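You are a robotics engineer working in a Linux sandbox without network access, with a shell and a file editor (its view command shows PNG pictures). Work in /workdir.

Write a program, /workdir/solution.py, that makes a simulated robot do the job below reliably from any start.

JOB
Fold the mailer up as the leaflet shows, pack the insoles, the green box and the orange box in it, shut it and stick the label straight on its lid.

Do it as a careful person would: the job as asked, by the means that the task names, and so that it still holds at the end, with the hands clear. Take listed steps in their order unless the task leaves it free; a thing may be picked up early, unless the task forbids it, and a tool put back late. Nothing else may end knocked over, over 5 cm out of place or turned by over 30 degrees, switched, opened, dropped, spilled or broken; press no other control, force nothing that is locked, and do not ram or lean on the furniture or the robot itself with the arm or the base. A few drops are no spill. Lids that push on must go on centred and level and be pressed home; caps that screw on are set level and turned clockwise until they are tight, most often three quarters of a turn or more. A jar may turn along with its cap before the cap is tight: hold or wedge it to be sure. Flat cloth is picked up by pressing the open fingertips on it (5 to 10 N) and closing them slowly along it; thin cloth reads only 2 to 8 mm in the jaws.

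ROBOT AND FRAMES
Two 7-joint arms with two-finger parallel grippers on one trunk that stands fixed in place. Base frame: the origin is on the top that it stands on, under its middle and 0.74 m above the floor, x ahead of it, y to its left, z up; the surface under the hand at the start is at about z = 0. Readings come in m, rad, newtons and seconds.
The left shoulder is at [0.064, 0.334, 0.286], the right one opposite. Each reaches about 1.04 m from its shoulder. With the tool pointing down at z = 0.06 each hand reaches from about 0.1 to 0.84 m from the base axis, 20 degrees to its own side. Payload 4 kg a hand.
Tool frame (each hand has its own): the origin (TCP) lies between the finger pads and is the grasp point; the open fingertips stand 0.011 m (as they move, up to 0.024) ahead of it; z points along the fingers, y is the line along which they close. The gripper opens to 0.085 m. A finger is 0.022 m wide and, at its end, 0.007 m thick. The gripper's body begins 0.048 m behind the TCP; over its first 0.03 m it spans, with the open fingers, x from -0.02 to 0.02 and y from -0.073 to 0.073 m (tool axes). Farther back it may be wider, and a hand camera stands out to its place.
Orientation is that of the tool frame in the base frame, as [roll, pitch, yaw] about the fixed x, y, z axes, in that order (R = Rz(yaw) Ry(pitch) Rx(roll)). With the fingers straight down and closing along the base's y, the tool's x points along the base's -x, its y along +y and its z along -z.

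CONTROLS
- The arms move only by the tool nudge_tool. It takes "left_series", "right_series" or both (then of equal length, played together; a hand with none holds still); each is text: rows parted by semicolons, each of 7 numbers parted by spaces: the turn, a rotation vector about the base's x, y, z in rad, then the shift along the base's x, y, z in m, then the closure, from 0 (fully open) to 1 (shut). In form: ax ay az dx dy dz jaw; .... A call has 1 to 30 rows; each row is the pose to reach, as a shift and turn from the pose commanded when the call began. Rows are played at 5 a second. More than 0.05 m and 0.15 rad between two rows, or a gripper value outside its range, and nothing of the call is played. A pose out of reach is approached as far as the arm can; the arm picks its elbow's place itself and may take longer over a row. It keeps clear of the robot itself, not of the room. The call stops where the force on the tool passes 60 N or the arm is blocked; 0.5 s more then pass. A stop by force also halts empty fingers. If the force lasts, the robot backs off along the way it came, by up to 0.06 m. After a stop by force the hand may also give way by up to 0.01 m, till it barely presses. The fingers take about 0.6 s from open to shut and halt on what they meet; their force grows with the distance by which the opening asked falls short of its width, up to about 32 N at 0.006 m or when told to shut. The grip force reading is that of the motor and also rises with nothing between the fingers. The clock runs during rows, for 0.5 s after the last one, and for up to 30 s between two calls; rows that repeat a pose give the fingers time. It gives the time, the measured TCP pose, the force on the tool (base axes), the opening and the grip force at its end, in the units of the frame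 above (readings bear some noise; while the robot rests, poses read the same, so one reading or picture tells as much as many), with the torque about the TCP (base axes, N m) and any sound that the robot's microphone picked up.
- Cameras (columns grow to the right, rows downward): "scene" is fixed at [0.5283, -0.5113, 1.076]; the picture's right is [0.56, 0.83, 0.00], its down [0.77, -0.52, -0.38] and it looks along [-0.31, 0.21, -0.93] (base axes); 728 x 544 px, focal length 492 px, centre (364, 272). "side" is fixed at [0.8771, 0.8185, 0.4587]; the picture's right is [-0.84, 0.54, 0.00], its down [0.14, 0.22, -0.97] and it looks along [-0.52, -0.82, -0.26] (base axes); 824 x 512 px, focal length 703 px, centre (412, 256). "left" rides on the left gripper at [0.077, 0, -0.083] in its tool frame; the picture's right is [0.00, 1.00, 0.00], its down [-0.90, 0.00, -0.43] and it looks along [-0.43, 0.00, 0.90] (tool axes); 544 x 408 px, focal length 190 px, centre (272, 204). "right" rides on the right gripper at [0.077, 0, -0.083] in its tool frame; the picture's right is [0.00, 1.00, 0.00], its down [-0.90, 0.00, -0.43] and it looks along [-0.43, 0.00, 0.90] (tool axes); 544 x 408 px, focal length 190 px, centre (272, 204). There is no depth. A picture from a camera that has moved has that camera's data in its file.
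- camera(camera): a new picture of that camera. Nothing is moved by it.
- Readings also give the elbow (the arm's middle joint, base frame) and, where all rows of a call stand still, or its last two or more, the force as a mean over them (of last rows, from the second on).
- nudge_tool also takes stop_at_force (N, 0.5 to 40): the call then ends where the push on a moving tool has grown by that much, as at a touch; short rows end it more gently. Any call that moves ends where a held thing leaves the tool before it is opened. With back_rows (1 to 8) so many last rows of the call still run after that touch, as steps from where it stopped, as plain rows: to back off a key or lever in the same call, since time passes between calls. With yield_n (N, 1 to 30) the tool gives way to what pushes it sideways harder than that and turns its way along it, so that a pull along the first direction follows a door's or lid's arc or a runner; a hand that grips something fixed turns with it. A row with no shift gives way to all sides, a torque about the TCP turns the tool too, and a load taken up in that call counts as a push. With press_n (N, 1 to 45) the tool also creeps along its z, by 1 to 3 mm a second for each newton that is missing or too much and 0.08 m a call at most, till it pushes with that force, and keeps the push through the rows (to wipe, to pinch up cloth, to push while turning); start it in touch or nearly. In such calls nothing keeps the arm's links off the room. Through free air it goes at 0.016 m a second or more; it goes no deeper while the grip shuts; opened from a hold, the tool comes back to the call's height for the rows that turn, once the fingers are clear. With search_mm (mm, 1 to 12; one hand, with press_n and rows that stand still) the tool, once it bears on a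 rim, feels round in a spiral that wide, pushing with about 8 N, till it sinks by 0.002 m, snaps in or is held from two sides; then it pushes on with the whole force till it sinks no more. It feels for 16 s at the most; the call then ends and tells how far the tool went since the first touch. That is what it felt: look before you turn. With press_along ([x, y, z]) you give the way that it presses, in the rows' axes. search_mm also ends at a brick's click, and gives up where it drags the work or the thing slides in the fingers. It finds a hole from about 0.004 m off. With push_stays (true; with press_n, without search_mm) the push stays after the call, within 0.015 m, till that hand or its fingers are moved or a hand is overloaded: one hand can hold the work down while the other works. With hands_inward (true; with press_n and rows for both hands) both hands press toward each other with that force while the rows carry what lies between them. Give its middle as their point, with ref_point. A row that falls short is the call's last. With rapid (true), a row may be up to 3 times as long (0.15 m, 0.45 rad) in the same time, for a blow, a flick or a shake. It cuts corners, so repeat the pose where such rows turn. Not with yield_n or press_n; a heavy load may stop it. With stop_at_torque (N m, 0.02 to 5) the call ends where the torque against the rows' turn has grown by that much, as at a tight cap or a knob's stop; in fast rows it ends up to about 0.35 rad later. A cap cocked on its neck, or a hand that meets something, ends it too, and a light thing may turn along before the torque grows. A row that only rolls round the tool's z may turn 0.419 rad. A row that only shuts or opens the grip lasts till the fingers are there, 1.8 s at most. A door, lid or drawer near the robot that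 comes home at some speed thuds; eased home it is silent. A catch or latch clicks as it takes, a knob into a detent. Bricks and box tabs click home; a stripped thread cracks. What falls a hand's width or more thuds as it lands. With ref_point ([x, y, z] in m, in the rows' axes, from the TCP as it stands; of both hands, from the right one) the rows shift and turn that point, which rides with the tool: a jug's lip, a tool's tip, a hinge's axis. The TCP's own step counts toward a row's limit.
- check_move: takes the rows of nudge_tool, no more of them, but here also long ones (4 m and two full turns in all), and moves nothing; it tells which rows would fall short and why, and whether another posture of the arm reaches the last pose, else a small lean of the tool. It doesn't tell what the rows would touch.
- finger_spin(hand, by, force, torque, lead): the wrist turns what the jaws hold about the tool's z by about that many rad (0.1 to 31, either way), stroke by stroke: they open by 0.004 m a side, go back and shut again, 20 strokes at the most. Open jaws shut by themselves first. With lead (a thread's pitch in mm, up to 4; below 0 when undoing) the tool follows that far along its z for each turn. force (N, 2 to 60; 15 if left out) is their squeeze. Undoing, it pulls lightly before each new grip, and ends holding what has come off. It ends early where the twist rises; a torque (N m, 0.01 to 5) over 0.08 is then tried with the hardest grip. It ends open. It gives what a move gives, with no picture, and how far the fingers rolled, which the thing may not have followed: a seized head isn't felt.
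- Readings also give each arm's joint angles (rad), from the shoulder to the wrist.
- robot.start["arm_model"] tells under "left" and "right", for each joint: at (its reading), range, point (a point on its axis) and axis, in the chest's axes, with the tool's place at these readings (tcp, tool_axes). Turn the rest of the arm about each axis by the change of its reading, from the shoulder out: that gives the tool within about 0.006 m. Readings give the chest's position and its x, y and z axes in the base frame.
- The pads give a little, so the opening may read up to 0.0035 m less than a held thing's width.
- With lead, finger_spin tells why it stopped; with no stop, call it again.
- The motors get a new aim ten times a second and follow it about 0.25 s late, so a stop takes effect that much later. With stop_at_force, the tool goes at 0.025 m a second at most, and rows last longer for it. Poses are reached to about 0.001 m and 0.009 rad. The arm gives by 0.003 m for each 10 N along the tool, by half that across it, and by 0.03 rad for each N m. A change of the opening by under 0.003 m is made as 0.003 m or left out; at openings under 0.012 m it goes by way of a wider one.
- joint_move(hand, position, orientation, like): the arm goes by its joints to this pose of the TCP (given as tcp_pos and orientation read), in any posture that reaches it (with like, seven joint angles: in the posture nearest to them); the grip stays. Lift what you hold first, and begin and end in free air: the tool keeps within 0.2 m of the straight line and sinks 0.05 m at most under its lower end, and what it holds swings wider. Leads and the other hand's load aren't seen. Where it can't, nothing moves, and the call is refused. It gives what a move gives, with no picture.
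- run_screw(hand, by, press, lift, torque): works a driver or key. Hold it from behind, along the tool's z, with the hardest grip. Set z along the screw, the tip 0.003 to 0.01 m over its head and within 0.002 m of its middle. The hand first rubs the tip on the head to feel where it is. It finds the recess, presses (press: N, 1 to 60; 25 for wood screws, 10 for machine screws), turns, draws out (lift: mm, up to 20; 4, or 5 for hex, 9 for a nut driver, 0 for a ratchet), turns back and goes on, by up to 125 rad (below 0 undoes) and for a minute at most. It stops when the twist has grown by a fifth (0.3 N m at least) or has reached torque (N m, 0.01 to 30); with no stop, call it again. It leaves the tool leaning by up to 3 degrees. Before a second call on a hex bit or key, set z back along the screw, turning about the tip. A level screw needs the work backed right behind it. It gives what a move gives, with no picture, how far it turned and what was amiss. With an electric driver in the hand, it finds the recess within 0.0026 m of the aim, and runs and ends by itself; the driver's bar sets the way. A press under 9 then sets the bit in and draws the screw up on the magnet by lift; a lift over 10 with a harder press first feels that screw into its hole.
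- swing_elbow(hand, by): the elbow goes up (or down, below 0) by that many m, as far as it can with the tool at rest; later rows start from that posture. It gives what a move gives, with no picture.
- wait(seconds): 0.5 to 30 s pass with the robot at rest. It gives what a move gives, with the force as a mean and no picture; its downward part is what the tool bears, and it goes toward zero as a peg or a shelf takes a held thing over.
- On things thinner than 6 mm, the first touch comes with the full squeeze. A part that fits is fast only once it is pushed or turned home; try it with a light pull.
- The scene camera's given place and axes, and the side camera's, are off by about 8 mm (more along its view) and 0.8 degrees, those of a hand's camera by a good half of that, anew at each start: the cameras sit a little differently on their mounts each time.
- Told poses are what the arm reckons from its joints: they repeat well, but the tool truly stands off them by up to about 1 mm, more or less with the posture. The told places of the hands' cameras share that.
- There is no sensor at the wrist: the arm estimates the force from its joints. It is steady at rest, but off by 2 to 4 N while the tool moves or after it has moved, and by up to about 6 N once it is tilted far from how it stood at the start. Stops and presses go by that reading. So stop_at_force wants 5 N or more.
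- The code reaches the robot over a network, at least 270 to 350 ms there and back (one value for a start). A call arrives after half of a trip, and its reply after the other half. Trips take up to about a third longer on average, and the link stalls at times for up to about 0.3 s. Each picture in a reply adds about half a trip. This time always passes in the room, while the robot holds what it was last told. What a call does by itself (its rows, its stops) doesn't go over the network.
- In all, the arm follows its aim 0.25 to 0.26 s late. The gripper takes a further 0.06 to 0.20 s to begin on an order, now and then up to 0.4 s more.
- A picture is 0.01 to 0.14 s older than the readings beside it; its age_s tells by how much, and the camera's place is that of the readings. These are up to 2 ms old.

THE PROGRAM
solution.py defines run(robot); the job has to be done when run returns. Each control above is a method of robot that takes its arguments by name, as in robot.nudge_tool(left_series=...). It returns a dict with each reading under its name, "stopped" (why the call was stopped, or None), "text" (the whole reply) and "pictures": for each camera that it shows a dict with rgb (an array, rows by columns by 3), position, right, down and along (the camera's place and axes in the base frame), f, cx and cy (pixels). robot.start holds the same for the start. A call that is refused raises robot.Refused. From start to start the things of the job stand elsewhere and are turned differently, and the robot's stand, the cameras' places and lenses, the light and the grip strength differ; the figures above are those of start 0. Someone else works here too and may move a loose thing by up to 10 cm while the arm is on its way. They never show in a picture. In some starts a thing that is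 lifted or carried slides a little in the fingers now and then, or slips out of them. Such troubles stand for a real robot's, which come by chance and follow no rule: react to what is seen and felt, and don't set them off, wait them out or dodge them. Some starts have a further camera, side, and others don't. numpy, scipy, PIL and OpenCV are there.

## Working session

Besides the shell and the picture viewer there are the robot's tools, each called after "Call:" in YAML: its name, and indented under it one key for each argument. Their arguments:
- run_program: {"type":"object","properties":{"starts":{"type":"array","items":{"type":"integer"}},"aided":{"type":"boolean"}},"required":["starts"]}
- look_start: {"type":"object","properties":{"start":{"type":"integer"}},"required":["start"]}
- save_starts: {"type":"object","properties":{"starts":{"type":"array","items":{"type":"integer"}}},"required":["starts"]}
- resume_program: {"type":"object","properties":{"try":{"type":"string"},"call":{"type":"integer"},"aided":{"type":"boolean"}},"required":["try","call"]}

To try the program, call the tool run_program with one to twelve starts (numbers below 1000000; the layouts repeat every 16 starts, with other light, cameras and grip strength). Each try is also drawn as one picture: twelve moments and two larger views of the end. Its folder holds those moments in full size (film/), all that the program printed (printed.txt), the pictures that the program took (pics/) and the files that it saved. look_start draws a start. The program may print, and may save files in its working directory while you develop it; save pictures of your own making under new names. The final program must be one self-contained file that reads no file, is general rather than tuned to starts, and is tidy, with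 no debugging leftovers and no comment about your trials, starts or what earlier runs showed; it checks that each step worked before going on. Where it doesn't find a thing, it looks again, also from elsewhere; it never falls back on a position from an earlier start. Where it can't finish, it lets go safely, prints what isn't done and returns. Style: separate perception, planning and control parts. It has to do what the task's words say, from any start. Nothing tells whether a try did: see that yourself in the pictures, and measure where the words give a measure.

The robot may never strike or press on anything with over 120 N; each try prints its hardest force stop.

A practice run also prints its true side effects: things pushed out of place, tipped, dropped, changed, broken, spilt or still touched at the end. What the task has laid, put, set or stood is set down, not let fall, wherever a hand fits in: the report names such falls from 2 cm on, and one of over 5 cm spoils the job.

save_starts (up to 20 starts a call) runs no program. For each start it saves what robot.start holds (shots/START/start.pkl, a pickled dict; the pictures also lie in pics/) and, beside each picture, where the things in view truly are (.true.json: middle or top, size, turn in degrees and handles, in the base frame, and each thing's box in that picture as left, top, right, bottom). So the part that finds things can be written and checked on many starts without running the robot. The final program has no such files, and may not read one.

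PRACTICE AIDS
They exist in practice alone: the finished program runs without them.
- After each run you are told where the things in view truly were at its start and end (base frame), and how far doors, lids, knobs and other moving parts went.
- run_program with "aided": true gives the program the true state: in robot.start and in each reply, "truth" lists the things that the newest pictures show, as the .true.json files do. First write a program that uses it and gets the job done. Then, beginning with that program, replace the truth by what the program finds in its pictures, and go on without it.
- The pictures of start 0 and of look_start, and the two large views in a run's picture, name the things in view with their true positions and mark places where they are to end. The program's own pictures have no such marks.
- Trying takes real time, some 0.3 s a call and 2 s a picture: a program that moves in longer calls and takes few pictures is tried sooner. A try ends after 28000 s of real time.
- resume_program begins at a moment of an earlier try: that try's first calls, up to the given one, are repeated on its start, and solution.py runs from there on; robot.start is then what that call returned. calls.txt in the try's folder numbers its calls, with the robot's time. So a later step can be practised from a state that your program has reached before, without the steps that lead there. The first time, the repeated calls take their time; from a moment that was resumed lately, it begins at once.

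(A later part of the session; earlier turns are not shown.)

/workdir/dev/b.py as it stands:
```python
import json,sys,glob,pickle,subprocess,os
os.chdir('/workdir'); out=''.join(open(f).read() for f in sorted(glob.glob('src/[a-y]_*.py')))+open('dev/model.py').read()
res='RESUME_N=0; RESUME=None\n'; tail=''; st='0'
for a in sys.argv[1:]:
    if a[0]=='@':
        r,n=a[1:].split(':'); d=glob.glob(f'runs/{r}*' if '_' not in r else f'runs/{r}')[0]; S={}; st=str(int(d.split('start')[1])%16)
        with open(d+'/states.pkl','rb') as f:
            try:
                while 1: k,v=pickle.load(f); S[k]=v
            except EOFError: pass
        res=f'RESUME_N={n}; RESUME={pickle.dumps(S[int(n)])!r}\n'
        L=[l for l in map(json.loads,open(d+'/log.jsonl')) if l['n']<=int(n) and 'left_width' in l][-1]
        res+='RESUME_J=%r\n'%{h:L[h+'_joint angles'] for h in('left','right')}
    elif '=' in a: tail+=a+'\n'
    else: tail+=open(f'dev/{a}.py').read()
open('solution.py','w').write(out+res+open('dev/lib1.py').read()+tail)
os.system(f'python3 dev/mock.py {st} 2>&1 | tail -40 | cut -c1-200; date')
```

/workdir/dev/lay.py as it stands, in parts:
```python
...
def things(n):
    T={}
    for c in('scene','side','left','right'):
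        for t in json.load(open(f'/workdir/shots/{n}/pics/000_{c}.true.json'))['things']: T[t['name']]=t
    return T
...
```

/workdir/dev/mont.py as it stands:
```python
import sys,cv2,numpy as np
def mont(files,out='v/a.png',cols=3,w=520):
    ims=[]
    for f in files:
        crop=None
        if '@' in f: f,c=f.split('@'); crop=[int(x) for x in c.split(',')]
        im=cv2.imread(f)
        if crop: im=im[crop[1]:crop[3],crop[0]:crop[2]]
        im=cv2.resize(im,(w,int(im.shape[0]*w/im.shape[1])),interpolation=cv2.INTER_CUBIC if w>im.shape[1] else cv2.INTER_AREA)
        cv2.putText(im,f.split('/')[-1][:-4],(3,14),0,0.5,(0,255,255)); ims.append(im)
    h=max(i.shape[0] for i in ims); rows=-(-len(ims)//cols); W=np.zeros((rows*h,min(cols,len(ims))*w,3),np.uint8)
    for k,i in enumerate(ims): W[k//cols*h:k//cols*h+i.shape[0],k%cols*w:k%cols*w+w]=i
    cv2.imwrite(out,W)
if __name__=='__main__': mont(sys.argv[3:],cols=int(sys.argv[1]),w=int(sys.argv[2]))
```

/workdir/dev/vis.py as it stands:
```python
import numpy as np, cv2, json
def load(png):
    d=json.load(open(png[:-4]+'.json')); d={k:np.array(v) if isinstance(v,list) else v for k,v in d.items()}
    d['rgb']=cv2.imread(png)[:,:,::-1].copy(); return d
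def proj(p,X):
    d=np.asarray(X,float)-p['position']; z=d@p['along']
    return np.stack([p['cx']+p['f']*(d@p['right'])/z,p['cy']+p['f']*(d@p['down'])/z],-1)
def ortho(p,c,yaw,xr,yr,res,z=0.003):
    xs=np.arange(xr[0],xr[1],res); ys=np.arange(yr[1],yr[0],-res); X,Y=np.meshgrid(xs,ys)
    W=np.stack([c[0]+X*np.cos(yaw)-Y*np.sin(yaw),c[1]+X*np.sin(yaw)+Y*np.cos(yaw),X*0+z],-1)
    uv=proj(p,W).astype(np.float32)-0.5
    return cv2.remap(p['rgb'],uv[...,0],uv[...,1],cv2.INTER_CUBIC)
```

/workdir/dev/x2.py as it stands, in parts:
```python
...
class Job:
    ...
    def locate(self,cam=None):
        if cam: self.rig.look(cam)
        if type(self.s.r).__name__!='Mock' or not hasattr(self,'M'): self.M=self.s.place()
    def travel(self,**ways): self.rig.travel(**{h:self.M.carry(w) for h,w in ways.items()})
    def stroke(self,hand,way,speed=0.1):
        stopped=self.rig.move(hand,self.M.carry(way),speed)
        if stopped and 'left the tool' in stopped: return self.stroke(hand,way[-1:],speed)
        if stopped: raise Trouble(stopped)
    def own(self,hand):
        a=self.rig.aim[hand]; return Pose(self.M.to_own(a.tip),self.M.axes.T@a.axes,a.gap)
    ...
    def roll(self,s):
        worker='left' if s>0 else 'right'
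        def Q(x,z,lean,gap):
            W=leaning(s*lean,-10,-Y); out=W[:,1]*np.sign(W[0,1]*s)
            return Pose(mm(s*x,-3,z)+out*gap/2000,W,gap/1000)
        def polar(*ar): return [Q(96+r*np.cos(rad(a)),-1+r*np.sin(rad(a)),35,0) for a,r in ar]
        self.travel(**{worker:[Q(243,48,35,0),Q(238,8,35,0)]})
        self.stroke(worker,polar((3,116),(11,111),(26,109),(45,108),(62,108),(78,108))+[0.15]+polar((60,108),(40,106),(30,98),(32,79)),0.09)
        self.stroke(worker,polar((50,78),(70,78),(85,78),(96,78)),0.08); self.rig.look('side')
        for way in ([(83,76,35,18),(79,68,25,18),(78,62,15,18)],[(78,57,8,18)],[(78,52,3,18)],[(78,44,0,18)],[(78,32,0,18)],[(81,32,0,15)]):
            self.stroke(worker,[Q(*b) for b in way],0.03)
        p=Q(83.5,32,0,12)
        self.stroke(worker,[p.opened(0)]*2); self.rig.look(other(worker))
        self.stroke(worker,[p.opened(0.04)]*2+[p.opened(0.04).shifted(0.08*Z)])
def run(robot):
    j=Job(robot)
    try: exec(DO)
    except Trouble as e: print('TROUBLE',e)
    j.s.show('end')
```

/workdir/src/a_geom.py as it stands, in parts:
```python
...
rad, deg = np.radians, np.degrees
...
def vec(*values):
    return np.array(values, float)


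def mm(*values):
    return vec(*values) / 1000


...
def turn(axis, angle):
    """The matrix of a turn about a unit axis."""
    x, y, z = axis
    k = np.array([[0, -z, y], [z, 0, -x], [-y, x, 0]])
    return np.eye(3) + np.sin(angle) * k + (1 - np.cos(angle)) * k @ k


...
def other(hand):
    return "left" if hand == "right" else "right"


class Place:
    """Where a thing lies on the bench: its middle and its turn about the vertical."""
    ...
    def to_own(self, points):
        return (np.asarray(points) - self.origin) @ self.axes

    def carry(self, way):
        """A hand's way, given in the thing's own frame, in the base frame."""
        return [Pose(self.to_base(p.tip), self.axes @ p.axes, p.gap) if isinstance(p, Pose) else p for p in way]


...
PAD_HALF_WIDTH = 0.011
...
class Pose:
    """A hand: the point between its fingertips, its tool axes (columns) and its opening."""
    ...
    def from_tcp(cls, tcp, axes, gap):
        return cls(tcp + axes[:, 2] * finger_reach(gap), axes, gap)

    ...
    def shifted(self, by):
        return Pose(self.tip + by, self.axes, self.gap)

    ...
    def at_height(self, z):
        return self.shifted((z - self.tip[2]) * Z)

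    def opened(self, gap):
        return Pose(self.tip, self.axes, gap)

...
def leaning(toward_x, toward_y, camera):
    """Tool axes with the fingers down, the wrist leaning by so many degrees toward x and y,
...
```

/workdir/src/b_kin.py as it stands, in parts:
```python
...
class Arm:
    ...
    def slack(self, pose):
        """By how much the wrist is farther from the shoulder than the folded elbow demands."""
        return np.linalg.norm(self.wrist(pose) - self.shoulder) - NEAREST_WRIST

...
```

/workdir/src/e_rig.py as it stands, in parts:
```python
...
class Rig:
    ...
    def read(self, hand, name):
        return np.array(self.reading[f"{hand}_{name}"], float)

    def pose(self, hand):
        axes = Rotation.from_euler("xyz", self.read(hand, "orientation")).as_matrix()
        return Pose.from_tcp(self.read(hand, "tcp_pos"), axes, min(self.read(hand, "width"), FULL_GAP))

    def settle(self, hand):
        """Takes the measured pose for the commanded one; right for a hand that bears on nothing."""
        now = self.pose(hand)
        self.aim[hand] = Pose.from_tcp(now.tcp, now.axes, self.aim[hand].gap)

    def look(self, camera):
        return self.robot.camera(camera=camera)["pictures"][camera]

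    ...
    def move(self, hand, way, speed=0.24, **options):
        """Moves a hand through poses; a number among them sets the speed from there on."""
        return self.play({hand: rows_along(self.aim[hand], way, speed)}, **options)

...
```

View /workdir/v/a.png

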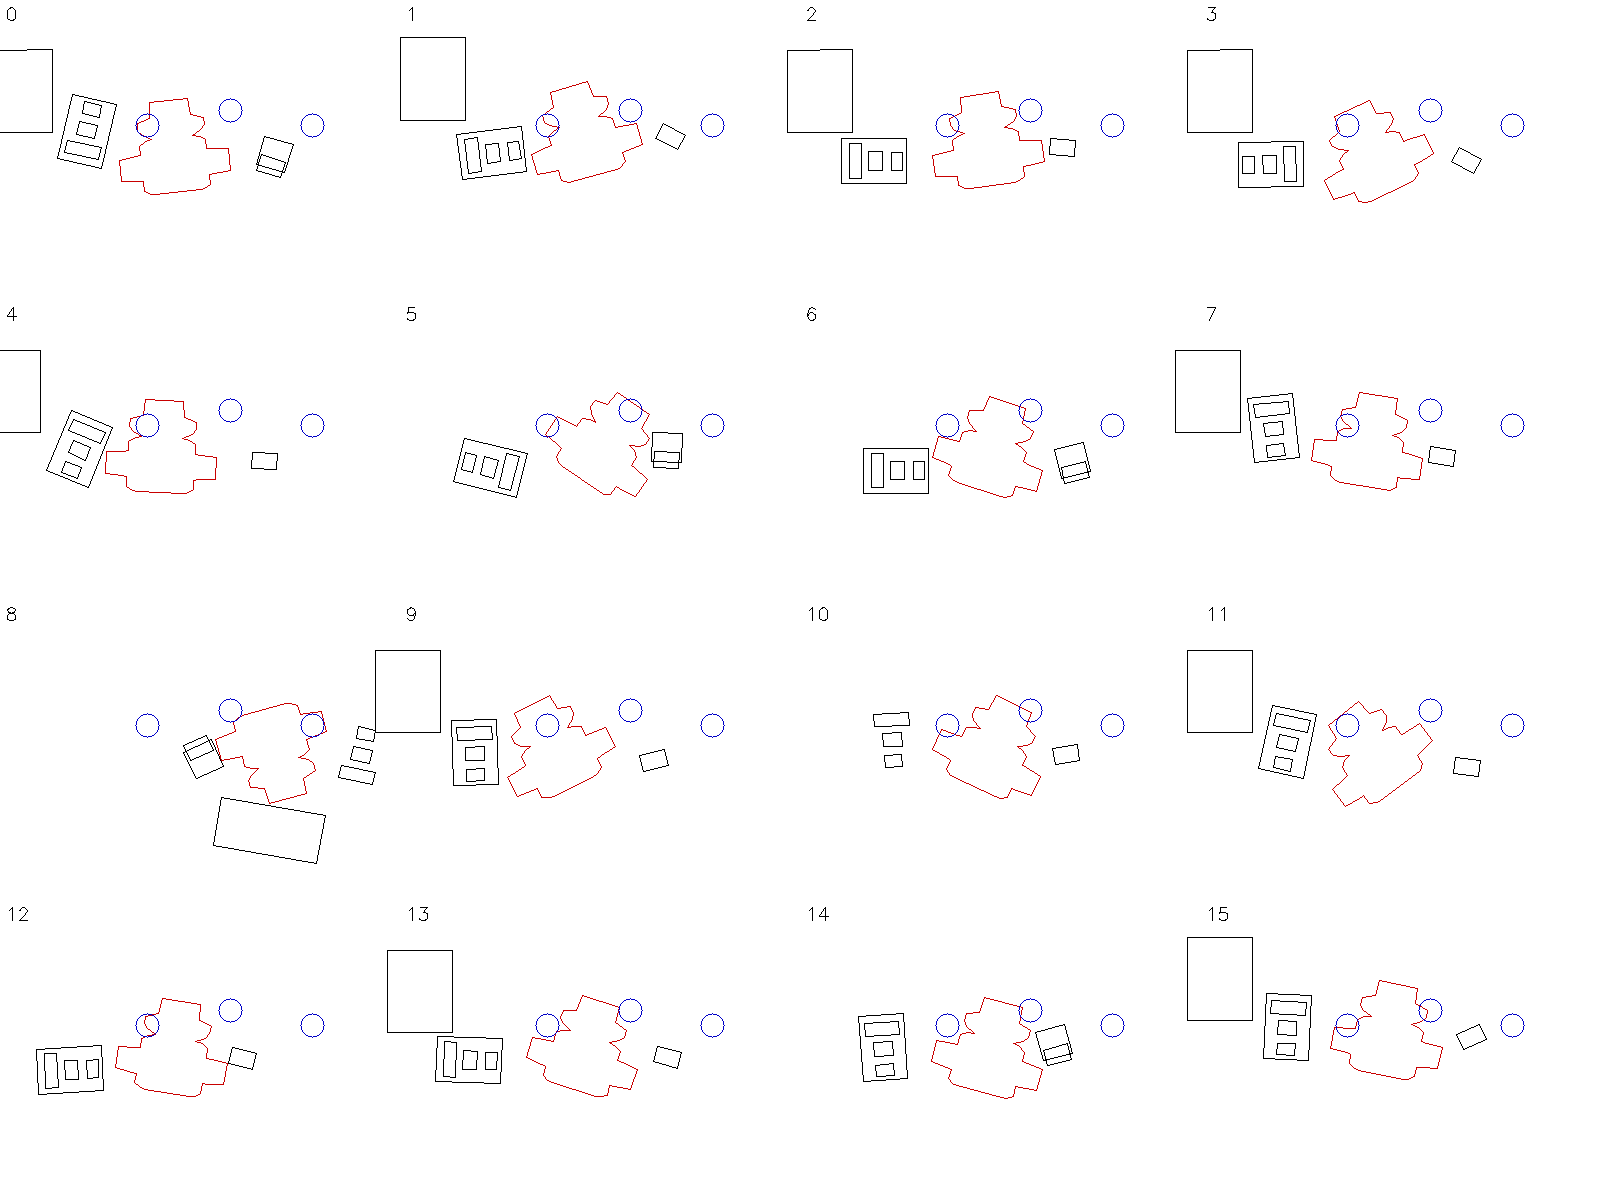

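View /workdir/start0/pics/000_scene.png

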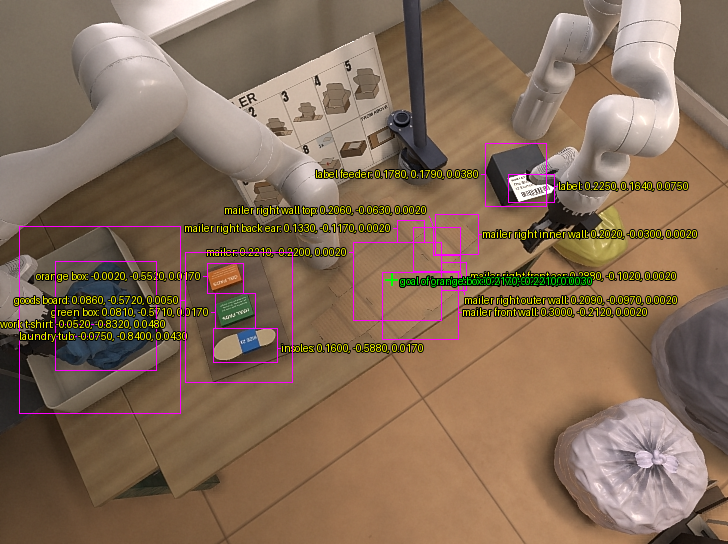

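```bash
cd /workdir && cat runs/029_start0/printed.txt; cat runs/029_start0/calls.txt | cut -c1-80 | tail -22; cat runs/036_start0/printed.txt;  cat runs/037_start0/printed.txt; ls runs/037_start0
```

```text
[1] travel t7 M(221,-220,2|96|0) 
[3] hold t9 |l F(1,0,13) e(-2,1,8) 
[4] hold t10 |l F(3,1,26) e(-4,0,15) 
[5] front t15 F=23 
[6] front t19 F=131 |r F(-1,-4,3) e(-0,-2,1) 
[7] crease t21 F=143 Ef+=-15 Ef-=-15 |r F(-0,-3,20) e(-0,-2,6) 
[8] crease t22 F=145 Ef+=-24 Ef-=-24 |r F(-0,-2,24) e(-0,-2,7) 
[9] crease t28 Ef+=-27 Ef-=-27 
[10] front t31 F=86 Ef+=-12 Ef-=-12 
[11] travel t35 M(220,-218,2|96|0) 
[12] shift t37 F=83 |l w2.9 
[13] shift t39 M(281,-160,2|90|0) 
[14] shift t41 |l w40.0 
[18] hold t56 |r F(1,3,28) e(-1,2,8) 
[19] back t61 K=53 |l F(2,11,7) e(0,8,4) 
[20] back t62 K=23 
[23] hold t68 |r F(3,2,30) e(2,1,9) 
[24] back2 t70 M(283,-160,2|89|0) L=6 K=31 
[25] back2 t72 B=28 L=13 K=37 
[26] back2 t75 B=75 L=12 K=33 
[27] back2 t78 L=9 K=31 
[28] back2 t80 B=133 L=1 K=23 
[29] crease t82 B=140 Eb-=-5 |l F(2,4,19) e(-2,1,12) 
[30] crease t83 B=145 Eb-=-16 |l F(6,5,31) e(-2,-0,18) 
[31] crease t90 F=73 B=154 L=-3 Eb+=-49 Eb-=-49 |l F(0,-1,17) e(-3,-3,11) 
[33] back2 t94 F=71 L=2 Eb-=-22 
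[36] travel t100 B=91 Eb+=-22 
[37] hold t102 |r F(2,2,29) e(2,1,9) 
[39] lift_side t108 T+=2 I+=52 |l F(11,3,13) e(5,0,4) 
[40] lift_side t109 T+=1 I+=22 
[43] hold t114 |r F(3,2,27) e(3,2,7) 
[45] ears t119 F=84 Ef+=132 
[46] ears t121 Ef+=71 
[47] travel t124 F=81 
[48] ears t128 M(286,-161,2|88|0) Eb+=136 
[50] travel t132 B=81 
[51] roll t136 F=76 Eb+=74 O+=26 T+=8 I+=43 
[52] roll t139 Ef+=92 Eb+=93 O+=91 I+=30 
[54] roll t141 Ef+=100 Eb+=102 O+=93 T+=30 I+=52 |l F(2,1,5) e(-1,-0,3) 
[55] roll t142 Ef+=97 Eb+=97 T+=59 |l w24.7 
[56] roll t144 Ef+=89 Eb+=89 O+=88 T+=73 I+=58 |l w24.7 
[57] roll t146 O+=89 T+=66 I+=101 
[58] roll t148 I+=110 |l F(-0,-3,6) e(-1,-2,3) |l w12.0 
[59] roll t149 T+=62 I+=118 |l w9.1 
[62] end t152 M(286,-161,2|88|0) F=75 Ef+=74 Eb+=76 T+=37 I+=66 Ef-=-12 Eb-=-22 |l w40.0 |r F(1,1,28) e(2,1,7) 
41 110.2 s nudge_tool
42 112.6 s nudge_tool
43 114.4 s nudge_tool
44 114.8 s camera
45 119.3 s nudge_tool
46 121.2 s nudge_tool
47 123.8 s nudge_tool
48 128.2 s nudge_tool
49 130.7 s nudge_tool
50 132.3 s nudge_tool
51 136.5 s nudge_tool
52 138.7 s nudge_tool
53 139.1 s camera
54 141.0 s nudge_tool
55 142.2 s nudge_tool
56 143.6 s nudge_tool
57 146.2 s nudge_tool
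58 147.5 s nudge_tool
59 148.9 s nudge_tool
60 149.2 s camera
61 149.7 s camera
62 152.1 s nudge_tool
[42] travel t114 M(284,-161,2|89|0) F=71 K=23 Ef+=-12 Eb+=-22 I+=22 Ef-=-12 
  STOP 45 stopped in row 7 (right hand): the held thing left the tool; the commanded pose is now the measured one
[45] clamp t123 M(283,-157,2|90|0) F=89 B=82 Ef+=-9 Ef-=-9 |r w2.9 
[46] clamp t124 |r F(-0,0,13) e(1,1,4) 
[48] travel t127 Eb-=-22 
[49] ears t133 M(306,-189,2|86|0) F=93 B=73 Eb+=8 O+=4 T+=3 I+=27 |l F(39,14,9) e(27,22,-3) |r F(-34,-5,27) e(-29,-20,3) 
[50] ears t135 M(283,-159,2|89|0) F=90 B=83 Eb+=31 O+=0 T+=0 I+=20 |r F(-0,-1,12) e(1,1,3) 
[51] travel t137 Eb-=-17 |r F(-0,-1,17) e(1,1,3) 
[52] ears t142 M(285,-160,2|89|0) Ef+=164 |r F(-1,-0,11) e(-0,-0,3) 
[53] ears t144 Ef+=91 |r F(2,-1,15) e(-0,-0,3) 
[55] nudge t150 B=91 
[58] roll t156 B=70 I+=23 
[59] roll t159 |r F(-1,-2,10) e(0,-0,3) 
[61] roll t161 |r F(0,-2,6) e(0,-0,3) 
[63] roll t163 |r F(1,-1,14) e(0,-0,3) 
[65] roll t166 |r F(-1,-2,8) e(0,-0,3) 
[67] roll t169 |l w3.1 |r F(-1,-1,15) e(0,-0,3) 
[69] end t171 M(285,-159,2|89|0) F=90 B=70 Ef+=90 Eb+=31 Ef-=-9 Eb-=-17 |l w40.0 |r F(1,-1,15) e(0,-0,3) 
[48] travel t127 M(283,-157,2|90|0) F=90 B=82 Eb+=-22 I+=22 Ef-=-9 Eb-=-22 |r F(-0,0,14) e(1,1,4) |r w3.1 
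[49] ears t132 Ef+=-9 Eb+=155 
[50] ears t135 Eb+=86 
[52] ears t142 Ef+=166 
[53] ears t144 Ef+=92 
[54] travel t147 K=23 
[55] nudge t150 B=91 
[58] roll t156 M(285,-158,2|89|0) O+=29 T+=8 I+=41 
[59] roll t159 Eb+=90 O+=90 I+=33 |l F(5,1,1) e(1,0,1) 
[61] roll t161 T+=46 I+=57 |l F(3,1,8) e(-1,-1,4) 
[62] roll t162 T+=64 |r F(0,-1,8) e(-0,0,3) 
[63] roll t163 T+=84 I+=52 |l F(1,0,4) e(-1,-1,3) 
[64] roll t164 T+=98 |r F(-1,-0,13) e(-0,0,3) 
[65] roll t166 Ef+=90 I+=62 
[66] roll t167 T+=96 I+=66 |l w18.7 |r F(-0,-1,8) e(-0,0,3) 
[67] roll t168 T+=92 I+=71 |l w17.9 |r F(-2,-1,15) e(0,0,3) 
[69] end t171 M(285,-158,2|89|0) F=90 K=23 Ef+=89 Eb+=86 T+=54 I+=37 Ef-=-9 |l w40.3 |r F(-2,-2,18) e(0,0,3) 
calls.txt
film
film.png
log.jsonl
pics
printed.txt
solution.py
states.pkl
```

```bash
cd /workdir && python3 - <<'E'
s=open('dev/x2.py').read()
a=s.index("        self.stroke(worker,polar((50,78),(70,78)")
b=s.index("def run(robot)")
s=s[:a]+'''        self.stroke(worker,polar((50,78),(70,78),(85,78),(96,78)),0.08)
        for way in ([(100,80,35,0),(100,80,35,22),(100,80,35,22)],[(88,75.5,35,22),(81.5,74,33,22),(75.7,68.8,25,22),(73,60.7,12,22),(73,51,3,22),(73,45,-2,22),(75,40,-14,22)],[(87,39,-14,0)]*3,[(87,39,-11,0),(87,39.5,-8,0),(87.5,40,-5,0),(88,40,-2,0),(89,40.5,1,0),(89,41,4,0)],[(89.5,41,0,0),(90,40,-4,0),(91,39,-8,0),(92,38,-12,0),(92.5,37,-16,0)]):
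            self.stroke(worker,[Q(*b) for b in way],0.03)
        p=Q(83.5,42,0,12)
        self.stroke(worker,[self.own(worker).opened(0.04)]*2+[p.opened(0.04).shifted(0.08*Z)]); self.rig.look(other(worker)); self.locate('side')
    def unclamp(self,s,goal=None):
        holder='right' if s>0 else 'left'; H=self.own(holder).shifted(0.004*Z)
        self.stroke(holder,[H])
        if goal: self.M=goal; self.stroke(holder,[H])
        self.stroke(holder,[H.opened(0.03)]*3+[0.2,H.opened(0.03).at_height(0.1)]); self.rig.settle(holder); self.locate('side')
'''+s[b:]
open('dev/x2.py','w').write(s)
E
python3 dev/b.py x2 @043:70 'DO="j.travel(left=[at(200,-20,150,leaning(20,-10,-Y))]); j.unclamp(1,Place(0.28,-0.11,rad(90))); j.lift_side(-1); j.clamp(-1); j.ears(-1); j.roll(-1)"'
```

```text
REACH right ['ears:524'] 0.24 0.344
JOINT right ['ears:524'] j 4 0.01 j6 0.01
REACH right ['ears:525'] 0.24 0.276
JOINT right ['ears:525'] j 4 0.01 j6 0.02
mock ok, t 74
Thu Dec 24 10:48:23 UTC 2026
```

```bash
cd /workdir && python3 dev/b.py x2 @043:70 'DO="j.travel(left=[at(200,-20,150,leaning(20,-10,-Y))]); j.unclamp(1,Place(0.255,-0.12,rad(103))); j.lift_side(-1); j.clamp(-1); j.ears(-1); j.roll(-1)"'
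```

```text
mock ok, t 74
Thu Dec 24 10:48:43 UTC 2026
```

Call:
resume_program:
  try: "043_start0"
  call: 70
  aided: true

```text
start 0: the program ran to its end; ended at 252 s after 34 calls; force stops 0; side effects: order box is still touched; order box front is still touched; picture: runs/044_start0/film.png
truly, at the start (base frame, m): mailer middle [0.221, -0.22, 0.002], turned 96.0 degrees; insoles middle [0.16, -0.588, 0.017], turned -103.0 degrees; mailer inside top [0.217, -0.221, 0.003], turned 96.0 degrees; green box middle [0.081, -0.571, 0.017], turned -103.0 degrees; orange box middle [-0.002, -0.552, 0.017], turned -103.0 degrees; label middle [0.225, 0.164, 0.075], turned 73.0 degrees; work t-shirt middle [-0.052, -0.832, 0.048], its own corners (two of the hem, then the upper outer ends) [[-0.061, -0.738, 0.008], [-0.033, -0.842, 0.006], [-0.181, -0.751, 0.016], [0.007, -0.763, 0.005]], the middle of its top edge [-0.085, -0.942, 0.008], 12% lying open; mailer right front ear middle [0.288, -0.102, 0.002], turned to -0.0 degrees (shut 90.0, open 0.0); laundry tub middle [-0.075, -0.84, 0.043], turned -180.0 degrees; mailer right inner wall middle [0.202, -0.03, 0.002], turned to -0.0 degrees (shut 90.0, open 0.0); mailer right wall top middle [0.206, -0.063, 0.002], turned to -0.0 degrees (shut 90.0, open 0.0); mailer right outer wall middle [0.209, -0.097, 0.002], turned to -0.0 degrees (shut 90.0, open 0.0); mailer front wall middle [0.3, -0.212, 0.002], turned to 0.0 degrees (shut 90.0, open 0.0); label feeder middle [0.178, 0.179, 0.038], turned 73.0 degrees; goods board middle [0.086, -0.572, 0.005], turned -103.0 degrees; mailer right back ear middle [0.133, -0.117, 0.002], turned to 0.0 degrees (shut 90.0, open 0.0)
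truly, at the end (base frame, m): mailer middle [0.253, -0.117, 0.002], turned 102.0 degrees; insoles middle [0.16, -0.588, 0.017], turned -103.0 degrees; mailer inside top [0.25, -0.118, 0.003], turned 102.0 degrees; green box middle [0.081, -0.571, 0.017], turned -103.0 degrees; orange box middle [-0.002, -0.552, 0.017], turned -103.0 degrees; label middle [0.225, 0.164, 0.075], turned 73.0 degrees; mailer right front ear middle [0.261, -0.023, 0.03], turned to 89.4 degrees (shut 90.0, open 0.0); mailer front wall middle [0.301, -0.106, 0.032], turned to 90.1 degrees (shut 90.0, open 0.0); mailer right inner wall middle [0.235, -0.032, 0.033], turned to 87.2 degrees (shut 90.0, open 0.0); mailer right outer wall middle [0.233, -0.026, 0.032], turned to 89.5 degrees (shut 90.0, open 0.0); mailer left lid wing middle [0.227, -0.229, 0.11], turned to 0.2 degrees (shut 90.0, open 0.0); mailer right wall top middle [0.234, -0.029, 0.062], turned to 92.1 degrees (shut 90.0, open 0.0); mailer left wall top middle [0.273, -0.205, 0.063], turned to 91.8 degrees (shut 90.0, open 0.0); mailer tuck flap middle [0.212, -0.126, 0.183], turned to 20.9 degrees (shut 90.0, open 0.0); mailer back wall middle [0.206, -0.127, 0.032], turned to 89.9 degrees (shut 90.0, open 0.0); mailer lid middle [0.204, -0.128, 0.11], turned to -1.3 degrees (shut 90.0, open 0.0)
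truly, parts that move: mailer right front ear turns from 90 (shut) to 0 (open) degrees: -0 at the start, -0 to 95.6 on the way, 89.4 at the end; mailer right inner wall turns from 90 (shut) to 0 (open) degrees: -0 at the start, -0 to 113.4 on the way, 87.2 at the end; mailer right wall top turns from 90 (shut) to 0 (open) degrees: -0 at the start, -0 to 99.2 on the way, 92.1 at the end; mailer right outer wall turns from 90 (shut) to 0 (open) degrees: -0 at the start, -0 to 90.6 on the way, 89.5 at the end; mailer front wall turns from 90 (shut) to 0 (open) degrees: 0 at the start, 0 to 90.3 on the way, 90.1 at the end; mailer right back ear turns from 90 (shut) to 0 (open) degrees: 0 at the start, 0 to 95.6 on the way, 89.4 at the end; mailer left front ear turns from 90 (shut) to 0 (open) degrees: -9.3 at the start, -9.4 to 165.7 on the way, 90 at the end; mailer right lid wing turns from 90 (shut) to 0 (open) degrees: 1.4 at the start, 1.4 to 1.4 on the way, 1.4 at the end
[71] travel t179 M(285,-157,2|89|0) F=90 B=90 Ef-=-9 Eb-=-22 |r F(1,-2,6) e(0,-0,3) |r w2.9 
[73] unclamp t181 M(255,-120,2|103|0) Ef+=89 
[74] unclamp t183 K=21 T+=92 |r w29.9 
[77] hold t190 I+=87 |l F(3,3,16) e(-3,2,9) 
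[78] hold t191 |l F(4,4,30) e(-6,3,19) 
[80] lift_side t196 T-=2 I-=55 |r F(-12,4,12) e(-3,-0,4) 
[81] lift_side t197 I-=24 
[83] travel t203 O+=90 
[86] clamp t210 M(254,-117,2|103|0) Eb+=89 T-=1 |l F(3,1,11) e(-0,0,4) |l w2.9 
[89] ears t218 M(252,-117,2|102|0) Eb-=154 
[92] ears t227 Ef-=166 Eb-=85 
[95] roll t235 Ef-=92 O-=28 T-=8 I-=43 |r F(-5,-2,4) e(-0,1,0) 
[96] roll t238 O-=90 T-=9 I-=36 
[97] roll t240 O-=84 T-=3 I-=29 
[98] roll t243 Eb-=90 O-=90 T-=99 I-=55 |r F(-5,0,9) e(-1,0,2) |r w23.9 
[99] roll t245 Ef-=96 Eb-=96 T-=89 I-=73 |r F(-6,0,16) e(-1,0,6) |r w20.3 
[100] roll t247 Ef-=90 Eb-=90 T-=66 I-=114 |r F(0,0,14) e(0,0,4) |r w9.9 
  TXT 101 heard: click
[101] roll t248 T-=92 I-=88 |r F(-4,0,20) e(1,0,7) |r w14.0 
[102] roll t251 |r w39.5 
[104] end t251 M(253,-117,2|102|0) F=90 B=90 K=21 Ef+=89 Eb+=89 O+=90 T+=92 I+=87 T-=92 |l F(1,1,10) e(-1,-0,3)
```

```bash
cd /workdir && ls runs/044_start0/pics runs/044_start0/film && python3 dev/mont.py 2 800 runs/044_start0/pics/*left.png $(ls runs/044_start0/pics/*side.png | tail -1)
```

```text
runs/044_start0/film:
00_159s.png
01_169s.png
02_169s.png
03_179s.png
04_190s.png
05_203s.png
06_203s.png
07_218s.png
08_229s.png
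09_243s.png
10_243s.png
11_252s.png

runs/044_start0/pics:
105_side.json
105_side.png
110_side.json
110_side.png
119_side.json
119_side.png
138_left.json
138_left.png
139_side.json
139_side.png
```

View /workdir/runs/044_start0/film.png

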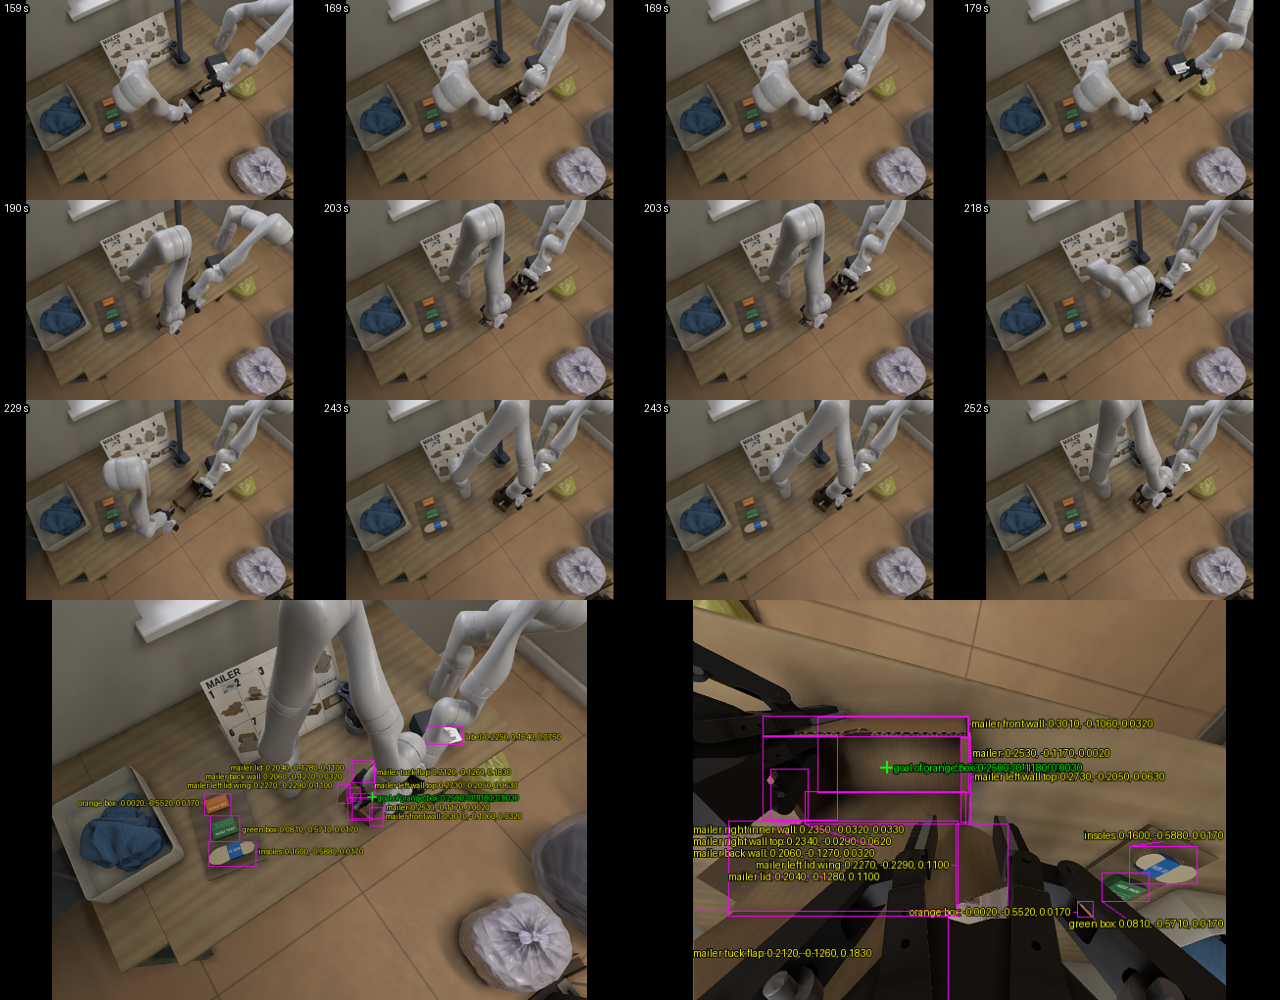

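```bash
cd /workdir && python3 - <<'E'
import sys; sys.path.insert(0,'dev')
from vis import *; from lay import things
import json
T=things(0)
for k in('insoles','green box','orange box','label','label feeder','mailer inside','goods board'): print(json.dumps(T[k]))
ims=[]
for n in range(16):
    T=things(n); p=load(f'shots/{n}/pics/000_scene.png'); t=T['green box']
    ims.append(ortho(p,t['centre'],np.radians(t['yaw']),(-.1,.1),(-.14,.14),.001,.025))
cv2.imwrite('v/a.png',np.vstack([np.hstack(ims[:8]),np.hstack(ims[8:])])[:,:,::-1])
E
```

```text
{"name": "insoles", "centre": [0.16, -0.588, 0.017], "size": [0.139, 0.05, 0.016], "yaw": -103.0, "tilt": 0, "foot_top_z": [0.009, 0.025], "box": [352, 189, 423, 223]}
{"name": "green box", "centre": [0.081, -0.571, 0.017], "size": [0.075, 0.054, 0.016], "yaw": -103.0, "tilt": 0, "foot_top_z": [0.009, 0.025], "box": [381, 145, 442, 186]}
{"name": "orange box", "centre": [-0.002, -0.552, 0.017], "size": [0.07, 0.046, 0.016], "yaw": -103.0, "tilt": 0, "foot_top_z": [0.009, 0.025], "box": [408, 91, 473, 134]}
{"name": "label", "centre": [0.225, 0.164, 0.075], "size": [0.1, 0.066, 0.0], "yaw": 73.0, "tilt": 0, "foot_top_z": [0.075, 0.076]}
{"name": "label feeder", "centre": [0.178, 0.179, 0.038], "size": [0.12, 0.118, 0.075], "yaw": 73.0, "tilt": 0, "foot_top_z": [0.0, 0.075]}
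{"name": "mailer inside", "top": [0.217, -0.221, 0.003], "size": [0.142, 0.071], "yaw": 96.0}
{"name": "goods board", "centre": [0.086, -0.572, 0.005], "size": [0.18, 0.26, 0.009], "yaw": -103.0, "tilt": 0, "foot_top_z": [0.0, 0.009], "box": [332, 70, 502, 235]}
```

View /workdir/v/a.png

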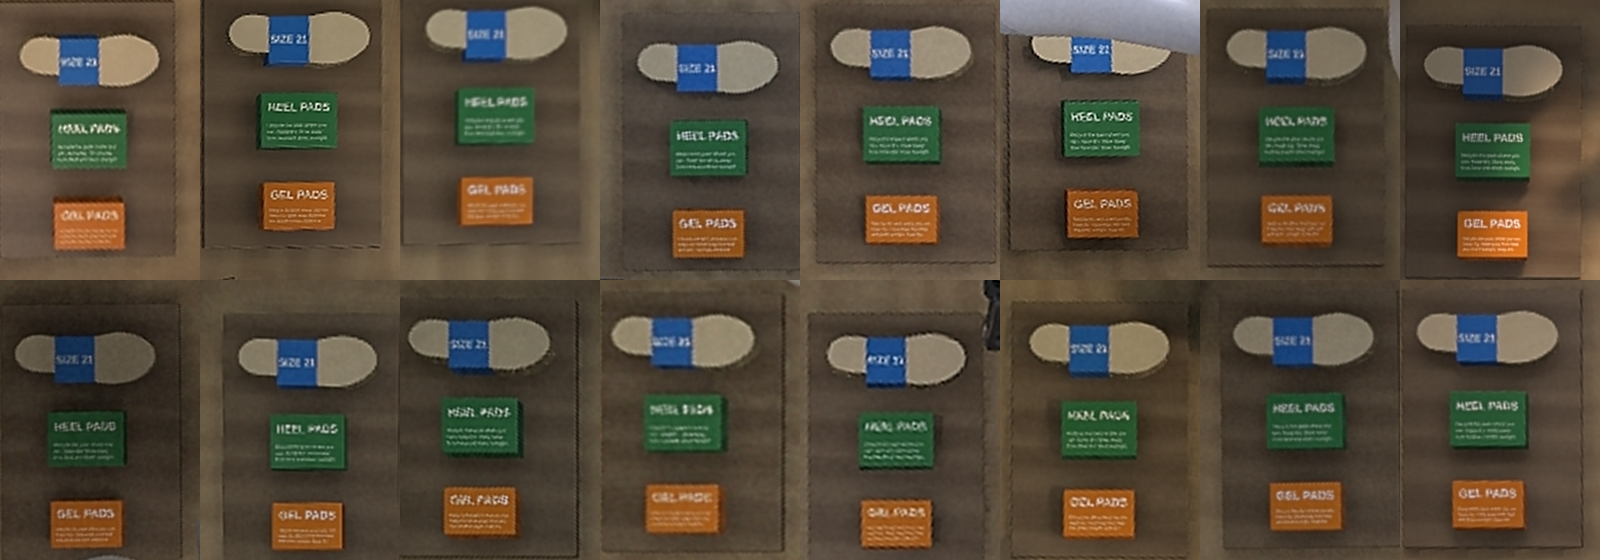

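```bash
cd /workdir && cat > dev/x3.py <<'E'
def lidpt(x,rho,L,off=0):
    """point of the lid, off toward its inner side"""
    a=rad(L); return mm(x,49-rho*np.sin(a)-off*np.cos(a),62.5+rho*np.cos(a)-off*np.sin(a))
def open_lid(j):
    W=leaning(-20,-40,-Y)
    j.travel(right=[Pose(lidpt(-65,80,0,30),W)])
    way=[Pose(lidpt(-65,80,L,9),W) for L in(0,-20,-40,-62)]
    j.stroke('right',way+way[-1:]*10+way[-2::-1]+[Pose(lidpt(-90,100,0,40),W)],0.12)
def pack(j,name,along,rest,tilt=0,depth=0.011):
    rig=j.rig; h='right'; t=j.s.truth[name]; P=Place(*t['centre'][:2],rad(t['yaw'])); w=t['size'][1]
    opts=[]
    for cam in(X,-X):
        for lean in range(-40,41,5):
            W=leaning(lean,0,cam); G=Pose(vec(along,0,0.025-depth+0.4*abs(W[2,0])*PAD_HALF_WIDTH),W,w+0.014); g=P.carry([G])[0]
            if min(rig.arms[h].slack(g),rig.arms[h].slack(g.shifted(0.05*Z)))<0.005 or abs(rig.arms[h].roll(g))>2.7: continue
            for flip in(0,np.pi):
                R=turn(Z,flip)@turn(Y,rad(tilt))
                D=Pose(turn(Z,flip)@(G.tip*[1,1,0])+Z*(G.tip[2]-0.009+rest),R@W,0); d=j.M.carry([D])[0]
                if rig.arms[h].slack(d)<0.005 or abs(rig.arms[h].roll(d))>2.7: continue
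                opts.append((abs(lean)/10+abs(rig.arms[h].roll(g))*0.3+abs(rig.arms[h].roll(g)-rig.arms[h].roll(d))*0.3,g,d))
    _,g,d=min(opts,key=lambda o:o[0])
    rig.travel(right=[rig.aim[h].at_height(0.12),g.at_height(0.10)]); rig.look(h)
    rig.move(h,[0.15,g.shifted(0.02*Z),0.06,g,g.opened(w+0.003)]); rig.move(h,[Pose.from_tcp(g.opened(w).tcp,g.axes,0)])
    w=float(rig.read(h,'width')); print('width',w)
    if w<0.01: w=0.05
    tight=lambda p:Pose.from_tcp(p.opened(w).tcp,p.axes,0)
    rig.move(h,[tight(g.at_height(0.10))],0.12); rig.travel(right=[tight(d.at_height(0.10))]); rig.look(h)
    rig.move(h,[tight(d.at_height(0.06))],0.1); rig.move(h,[tight(d)],0.025,stop_at_force=6); rig.look(h)
    print('down',j.M.to_own(rig.pose(h).tip),j.s.truth[name]); rig.settle(h)
    o=Pose.from_tcp(rig.aim[h].tcp,d.axes,w+0.007)
    rig.move(h,[o,o,o,0.04,o.shifted(0.02*Z),0.2,o.at_height(0.11)]); rig.look(h); j.locate()
    print('laid',j.M.to_own(j.s.truth[name]['centre']),j.s.truth[name])
E
python3 dev/b.py x2 x3 @044:104 'DO="open_lid(j); j.travel(right=[at(-220,0,130,leaning(0,-15,-Y))]); j.unclamp(-1); j.travel(left=[at(230,-70,150,leaning(15,0,-X))]); pack(j,\"insoles\",-0.048,0.003,8); pack(j,\"green box\",0,0.019); pack(j,\"orange box\",0,0.035)"'
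```

```text
mock ok, t 83
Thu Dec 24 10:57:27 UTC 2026
```

Call:
resume_program:
  try: "044_start0"
  call: 104
  aided: true

```text
start 0: the program ran to its end; ended at 345 s after 44 calls; force stops 0; side effects: none; picture: runs/045_start0/film.png
truly, at the start (base frame, m): mailer middle [0.221, -0.22, 0.002], turned 96.0 degrees; insoles middle [0.16, -0.588, 0.017], turned -103.0 degrees; mailer inside top [0.217, -0.221, 0.003], turned 96.0 degrees; green box middle [0.081, -0.571, 0.017], turned -103.0 degrees; orange box middle [-0.002, -0.552, 0.017], turned -103.0 degrees; label middle [0.225, 0.164, 0.075], turned 73.0 degrees; work t-shirt middle [-0.052, -0.832, 0.048], its own corners (two of the hem, then the upper outer ends) [[-0.061, -0.738, 0.008], [-0.033, -0.842, 0.006], [-0.181, -0.751, 0.016], [0.007, -0.763, 0.005]], the middle of its top edge [-0.085, -0.942, 0.008], 12% lying open; mailer right front ear middle [0.288, -0.102, 0.002], turned to -0.0 degrees (shut 90.0, open 0.0); laundry tub middle [-0.075, -0.84, 0.043], turned -180.0 degrees; mailer right inner wall middle [0.202, -0.03, 0.002], turned to -0.0 degrees (shut 90.0, open 0.0); mailer right wall top middle [0.206, -0.063, 0.002], turned to -0.0 degrees (shut 90.0, open 0.0); mailer right outer wall middle [0.209, -0.097, 0.002], turned to -0.0 degrees (shut 90.0, open 0.0); mailer front wall middle [0.3, -0.212, 0.002], turned to 0.0 degrees (shut 90.0, open 0.0); label feeder middle [0.178, 0.179, 0.038], turned 73.0 degrees; goods board middle [0.086, -0.572, 0.005], turned -103.0 degrees; mailer right back ear middle [0.133, -0.117, 0.002], turned to 0.0 degrees (shut 90.0, open 0.0)
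truly, at the end (base frame, m): mailer middle [0.235, -0.123, 0.002], turned 89.0 degrees; insoles middle [0.221, -0.072, 0.05], turned -72.0 degrees; mailer inside top [0.231, -0.123, 0.003], turned 89.0 degrees; green box middle [0.25, -0.136, 0.027], turned 99.0 degrees; orange box middle [0.252, -0.172, 0.027], turned 91.0 degrees; label middle [0.225, 0.164, 0.075], turned 73.0 degrees; mailer lid middle [0.166, -0.122, 0.106], turned to -23.8 degrees (shut 90.0, open 0.0); mailer front wall middle [0.285, -0.125, 0.032], turned to 89.3 degrees (shut 90.0, open 0.0); mailer right wall top middle [0.238, -0.033, 0.062], turned to 91.6 degrees (shut 90.0, open 0.0); mailer tuck flap middle [0.144, -0.121, 0.176], turned to 20.5 degrees (shut 90.0, open 0.0); mailer back wall middle [0.186, -0.122, 0.032], turned to 89.2 degrees (shut 90.0, open 0.0); mailer left wall top middle [0.233, -0.214, 0.062], turned to 91.2 degrees (shut 90.0, open 0.0); mailer right lid wing middle [0.169, -0.018, 0.106], turned to 1.2 degrees (shut 90.0, open 0.0); mailer right inner wall middle [0.238, -0.037, 0.033], turned to 87.7 degrees (shut 90.0, open 0.0); mailer right outer wall middle [0.238, -0.03, 0.032], turned to 89.5 degrees (shut 90.0, open 0.0); mailer left inner wall middle [0.233, -0.21, 0.033], turned to 88.1 degrees (shut 90.0, open 0.0)
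truly, parts that move: mailer right front ear turns from 90 (shut) to 0 (open) degrees: -0 at the start, -0 to 89.4 on the way, 89.4 at the end; mailer right inner wall turns from 90 (shut) to 0 (open) degrees: -0 at the start, -0 to 87.7 on the way, 87.7 at the end; mailer right wall top turns from 90 (shut) to 0 (open) degrees: -0 at the start, -0 to 92.4 on the way, 91.6 at the end; mailer right outer wall turns from 90 (shut) to 0 (open) degrees: -0 at the start, -0 to 89.6 on the way, 89.5 at the end; mailer front wall turns from 90 (shut) to 0 (open) degrees: 0 at the start, 0 to 90.3 on the way, 89.3 at the end; mailer right back ear turns from 90 (shut) to 0 (open) degrees: 0 at the start, 0 to 89.4 on the way, 89.4 at the end; mailer left front ear turns from 90 (shut) to 0 (open) degrees: -9.4 at the start, -9.4 to 165.7 on the way, 89.4 at the end; mailer right lid wing turns from 90 (shut) to 0 (open) degrees: 1.4 at the start, 1.2 to 1.4 on the way, 1.2 at the end
[105] travel t254 M(254,-117,2|102|0) F=90 K=21 Ef+=89 Eb+=89 O+=90 T+=92 I+=87 T-=92 |l F(0,0,9) e(-1,-0,3) |l w2.9 
[106] open_lid t260 B=89 
[107] travel t261 Ef-=89 I-=88 
[109] unclamp t265 M(252,-116,2|103|0) L=-24 |l w29.9 
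[111] travel t267 Eb-=89 O-=90 
width 0.026
[115] pack t276 |r w26.0 
  STOP 120 stopped in row 11 (right hand): the force on the tool changed by as much as was asked; the commanded pose now lies on the row's line, as far along as the tool g
[120] pack t288 M(253,-122,2|103|0) 
down [0.0476 0.0002 0.0112] {'name': 'insoles', 'centre': [0.253, -0.118, 0.015], 'size': [0.139, 0.05, 0.016], 'yaw': -71.0, 'tilt': 2, 'foot_top_z': [0.005, 0.025]}
[122] pack t292 M(255,-114,1|102|0) |r w34.1 
laid [0.0242 0.0044 0.066 ] {'name': 'insoles', 'centre': [0.246, -0.091, 0.066], 'size': [0.139, 0.05, 0.016], 'yaw': -66.0, 'tilt': 59, 'foot_top_z': [0.0, 0.131]}
[126] pack t301 |r w56.7 
width 0.0533
[127] pack t303 |r w53.3 
[129] travel t311 M(243,-120,2|93|0) 
  STOP 132 stopped in row 2 (right hand): the force on the tool changed by as much as was asked; the commanded pose now lies on the row's line, as far along as the tool go
down [-0.0003 -0.0006  0.0595] {'name': 'green box', 'centre': [0.256, -0.114, 0.058], 'size': [0.075, 0.054, 0.016], 'yaw': 102.0, 'tilt': 1, 'foot_top_z': [0.049, 0.066]}
[134] pack t317 |r w60.8 
laid [ 0.0002 -0.013   0.031 ] {'name': 'green box', 'centre': [0.256, -0.118, 0.031], 'size': [0.075, 0.054, 0.016], 'yaw': 103.0, 'tilt': 35, 'foot_top_z': [0.003, 0.059]}
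width 0.0452
[140] pack t330 |r w45.2 
[142] travel t339 M(235,-124,2|89|0) 
[144] pack t340 |r F(-2,1,9) e(-1,0,3) 
  STOP 145 stopped in row 2 (right hand): the force on the tool changed by as much as was asked; the commanded pose now lies on the row's line, as far along as the tool go
down [-0.0003 -0.0001  0.0616] {'name': 'orange box', 'centre': [0.243, -0.118, 0.06], 'size': [0.07, 0.046, 0.016], 'yaw': 94.0, 'tilt': 0, 'foot_top_z': [0.052, 0.068]}
[147] pack t344 |r w52.0 
laid [-0.0482 -0.0185  0.027 ] {'name': 'orange box', 'centre': [0.252, -0.172, 0.027], 'size': [0.07, 0.046, 0.016], 'yaw': 91.0, 'tilt': 27, 'foot_top_z': [0.003, 0.051]}
[148] end t344 M(235,-123,2|89|0) F=89 B=89 L=-24 K=20 O+=90 T+=92 I+=88 T-=91 I-=88
```

```bash
cd /workdir && ls runs/045_start0/pics/*.png && python3 dev/mont.py 3 544 $(ls runs/045_start0/pics/*right.png | head -9)
```

```text
runs/045_start0/pics/141_side.png
runs/045_start0/pics/148_side.png
runs/045_start0/pics/151_right.png
runs/045_start0/pics/157_right.png
runs/045_start0/pics/160_right.png
runs/045_start0/pics/163_right.png
runs/045_start0/pics/165_right.png
runs/045_start0/pics/171_right.png
runs/045_start0/pics/174_right.png
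runs/045_start0/pics/176_right.png
runs/045_start0/pics/179_right.png
runs/045_start0/pics/185_right.png
runs/045_start0/pics/188_right.png
runs/045_start0/pics/190_right.png
```

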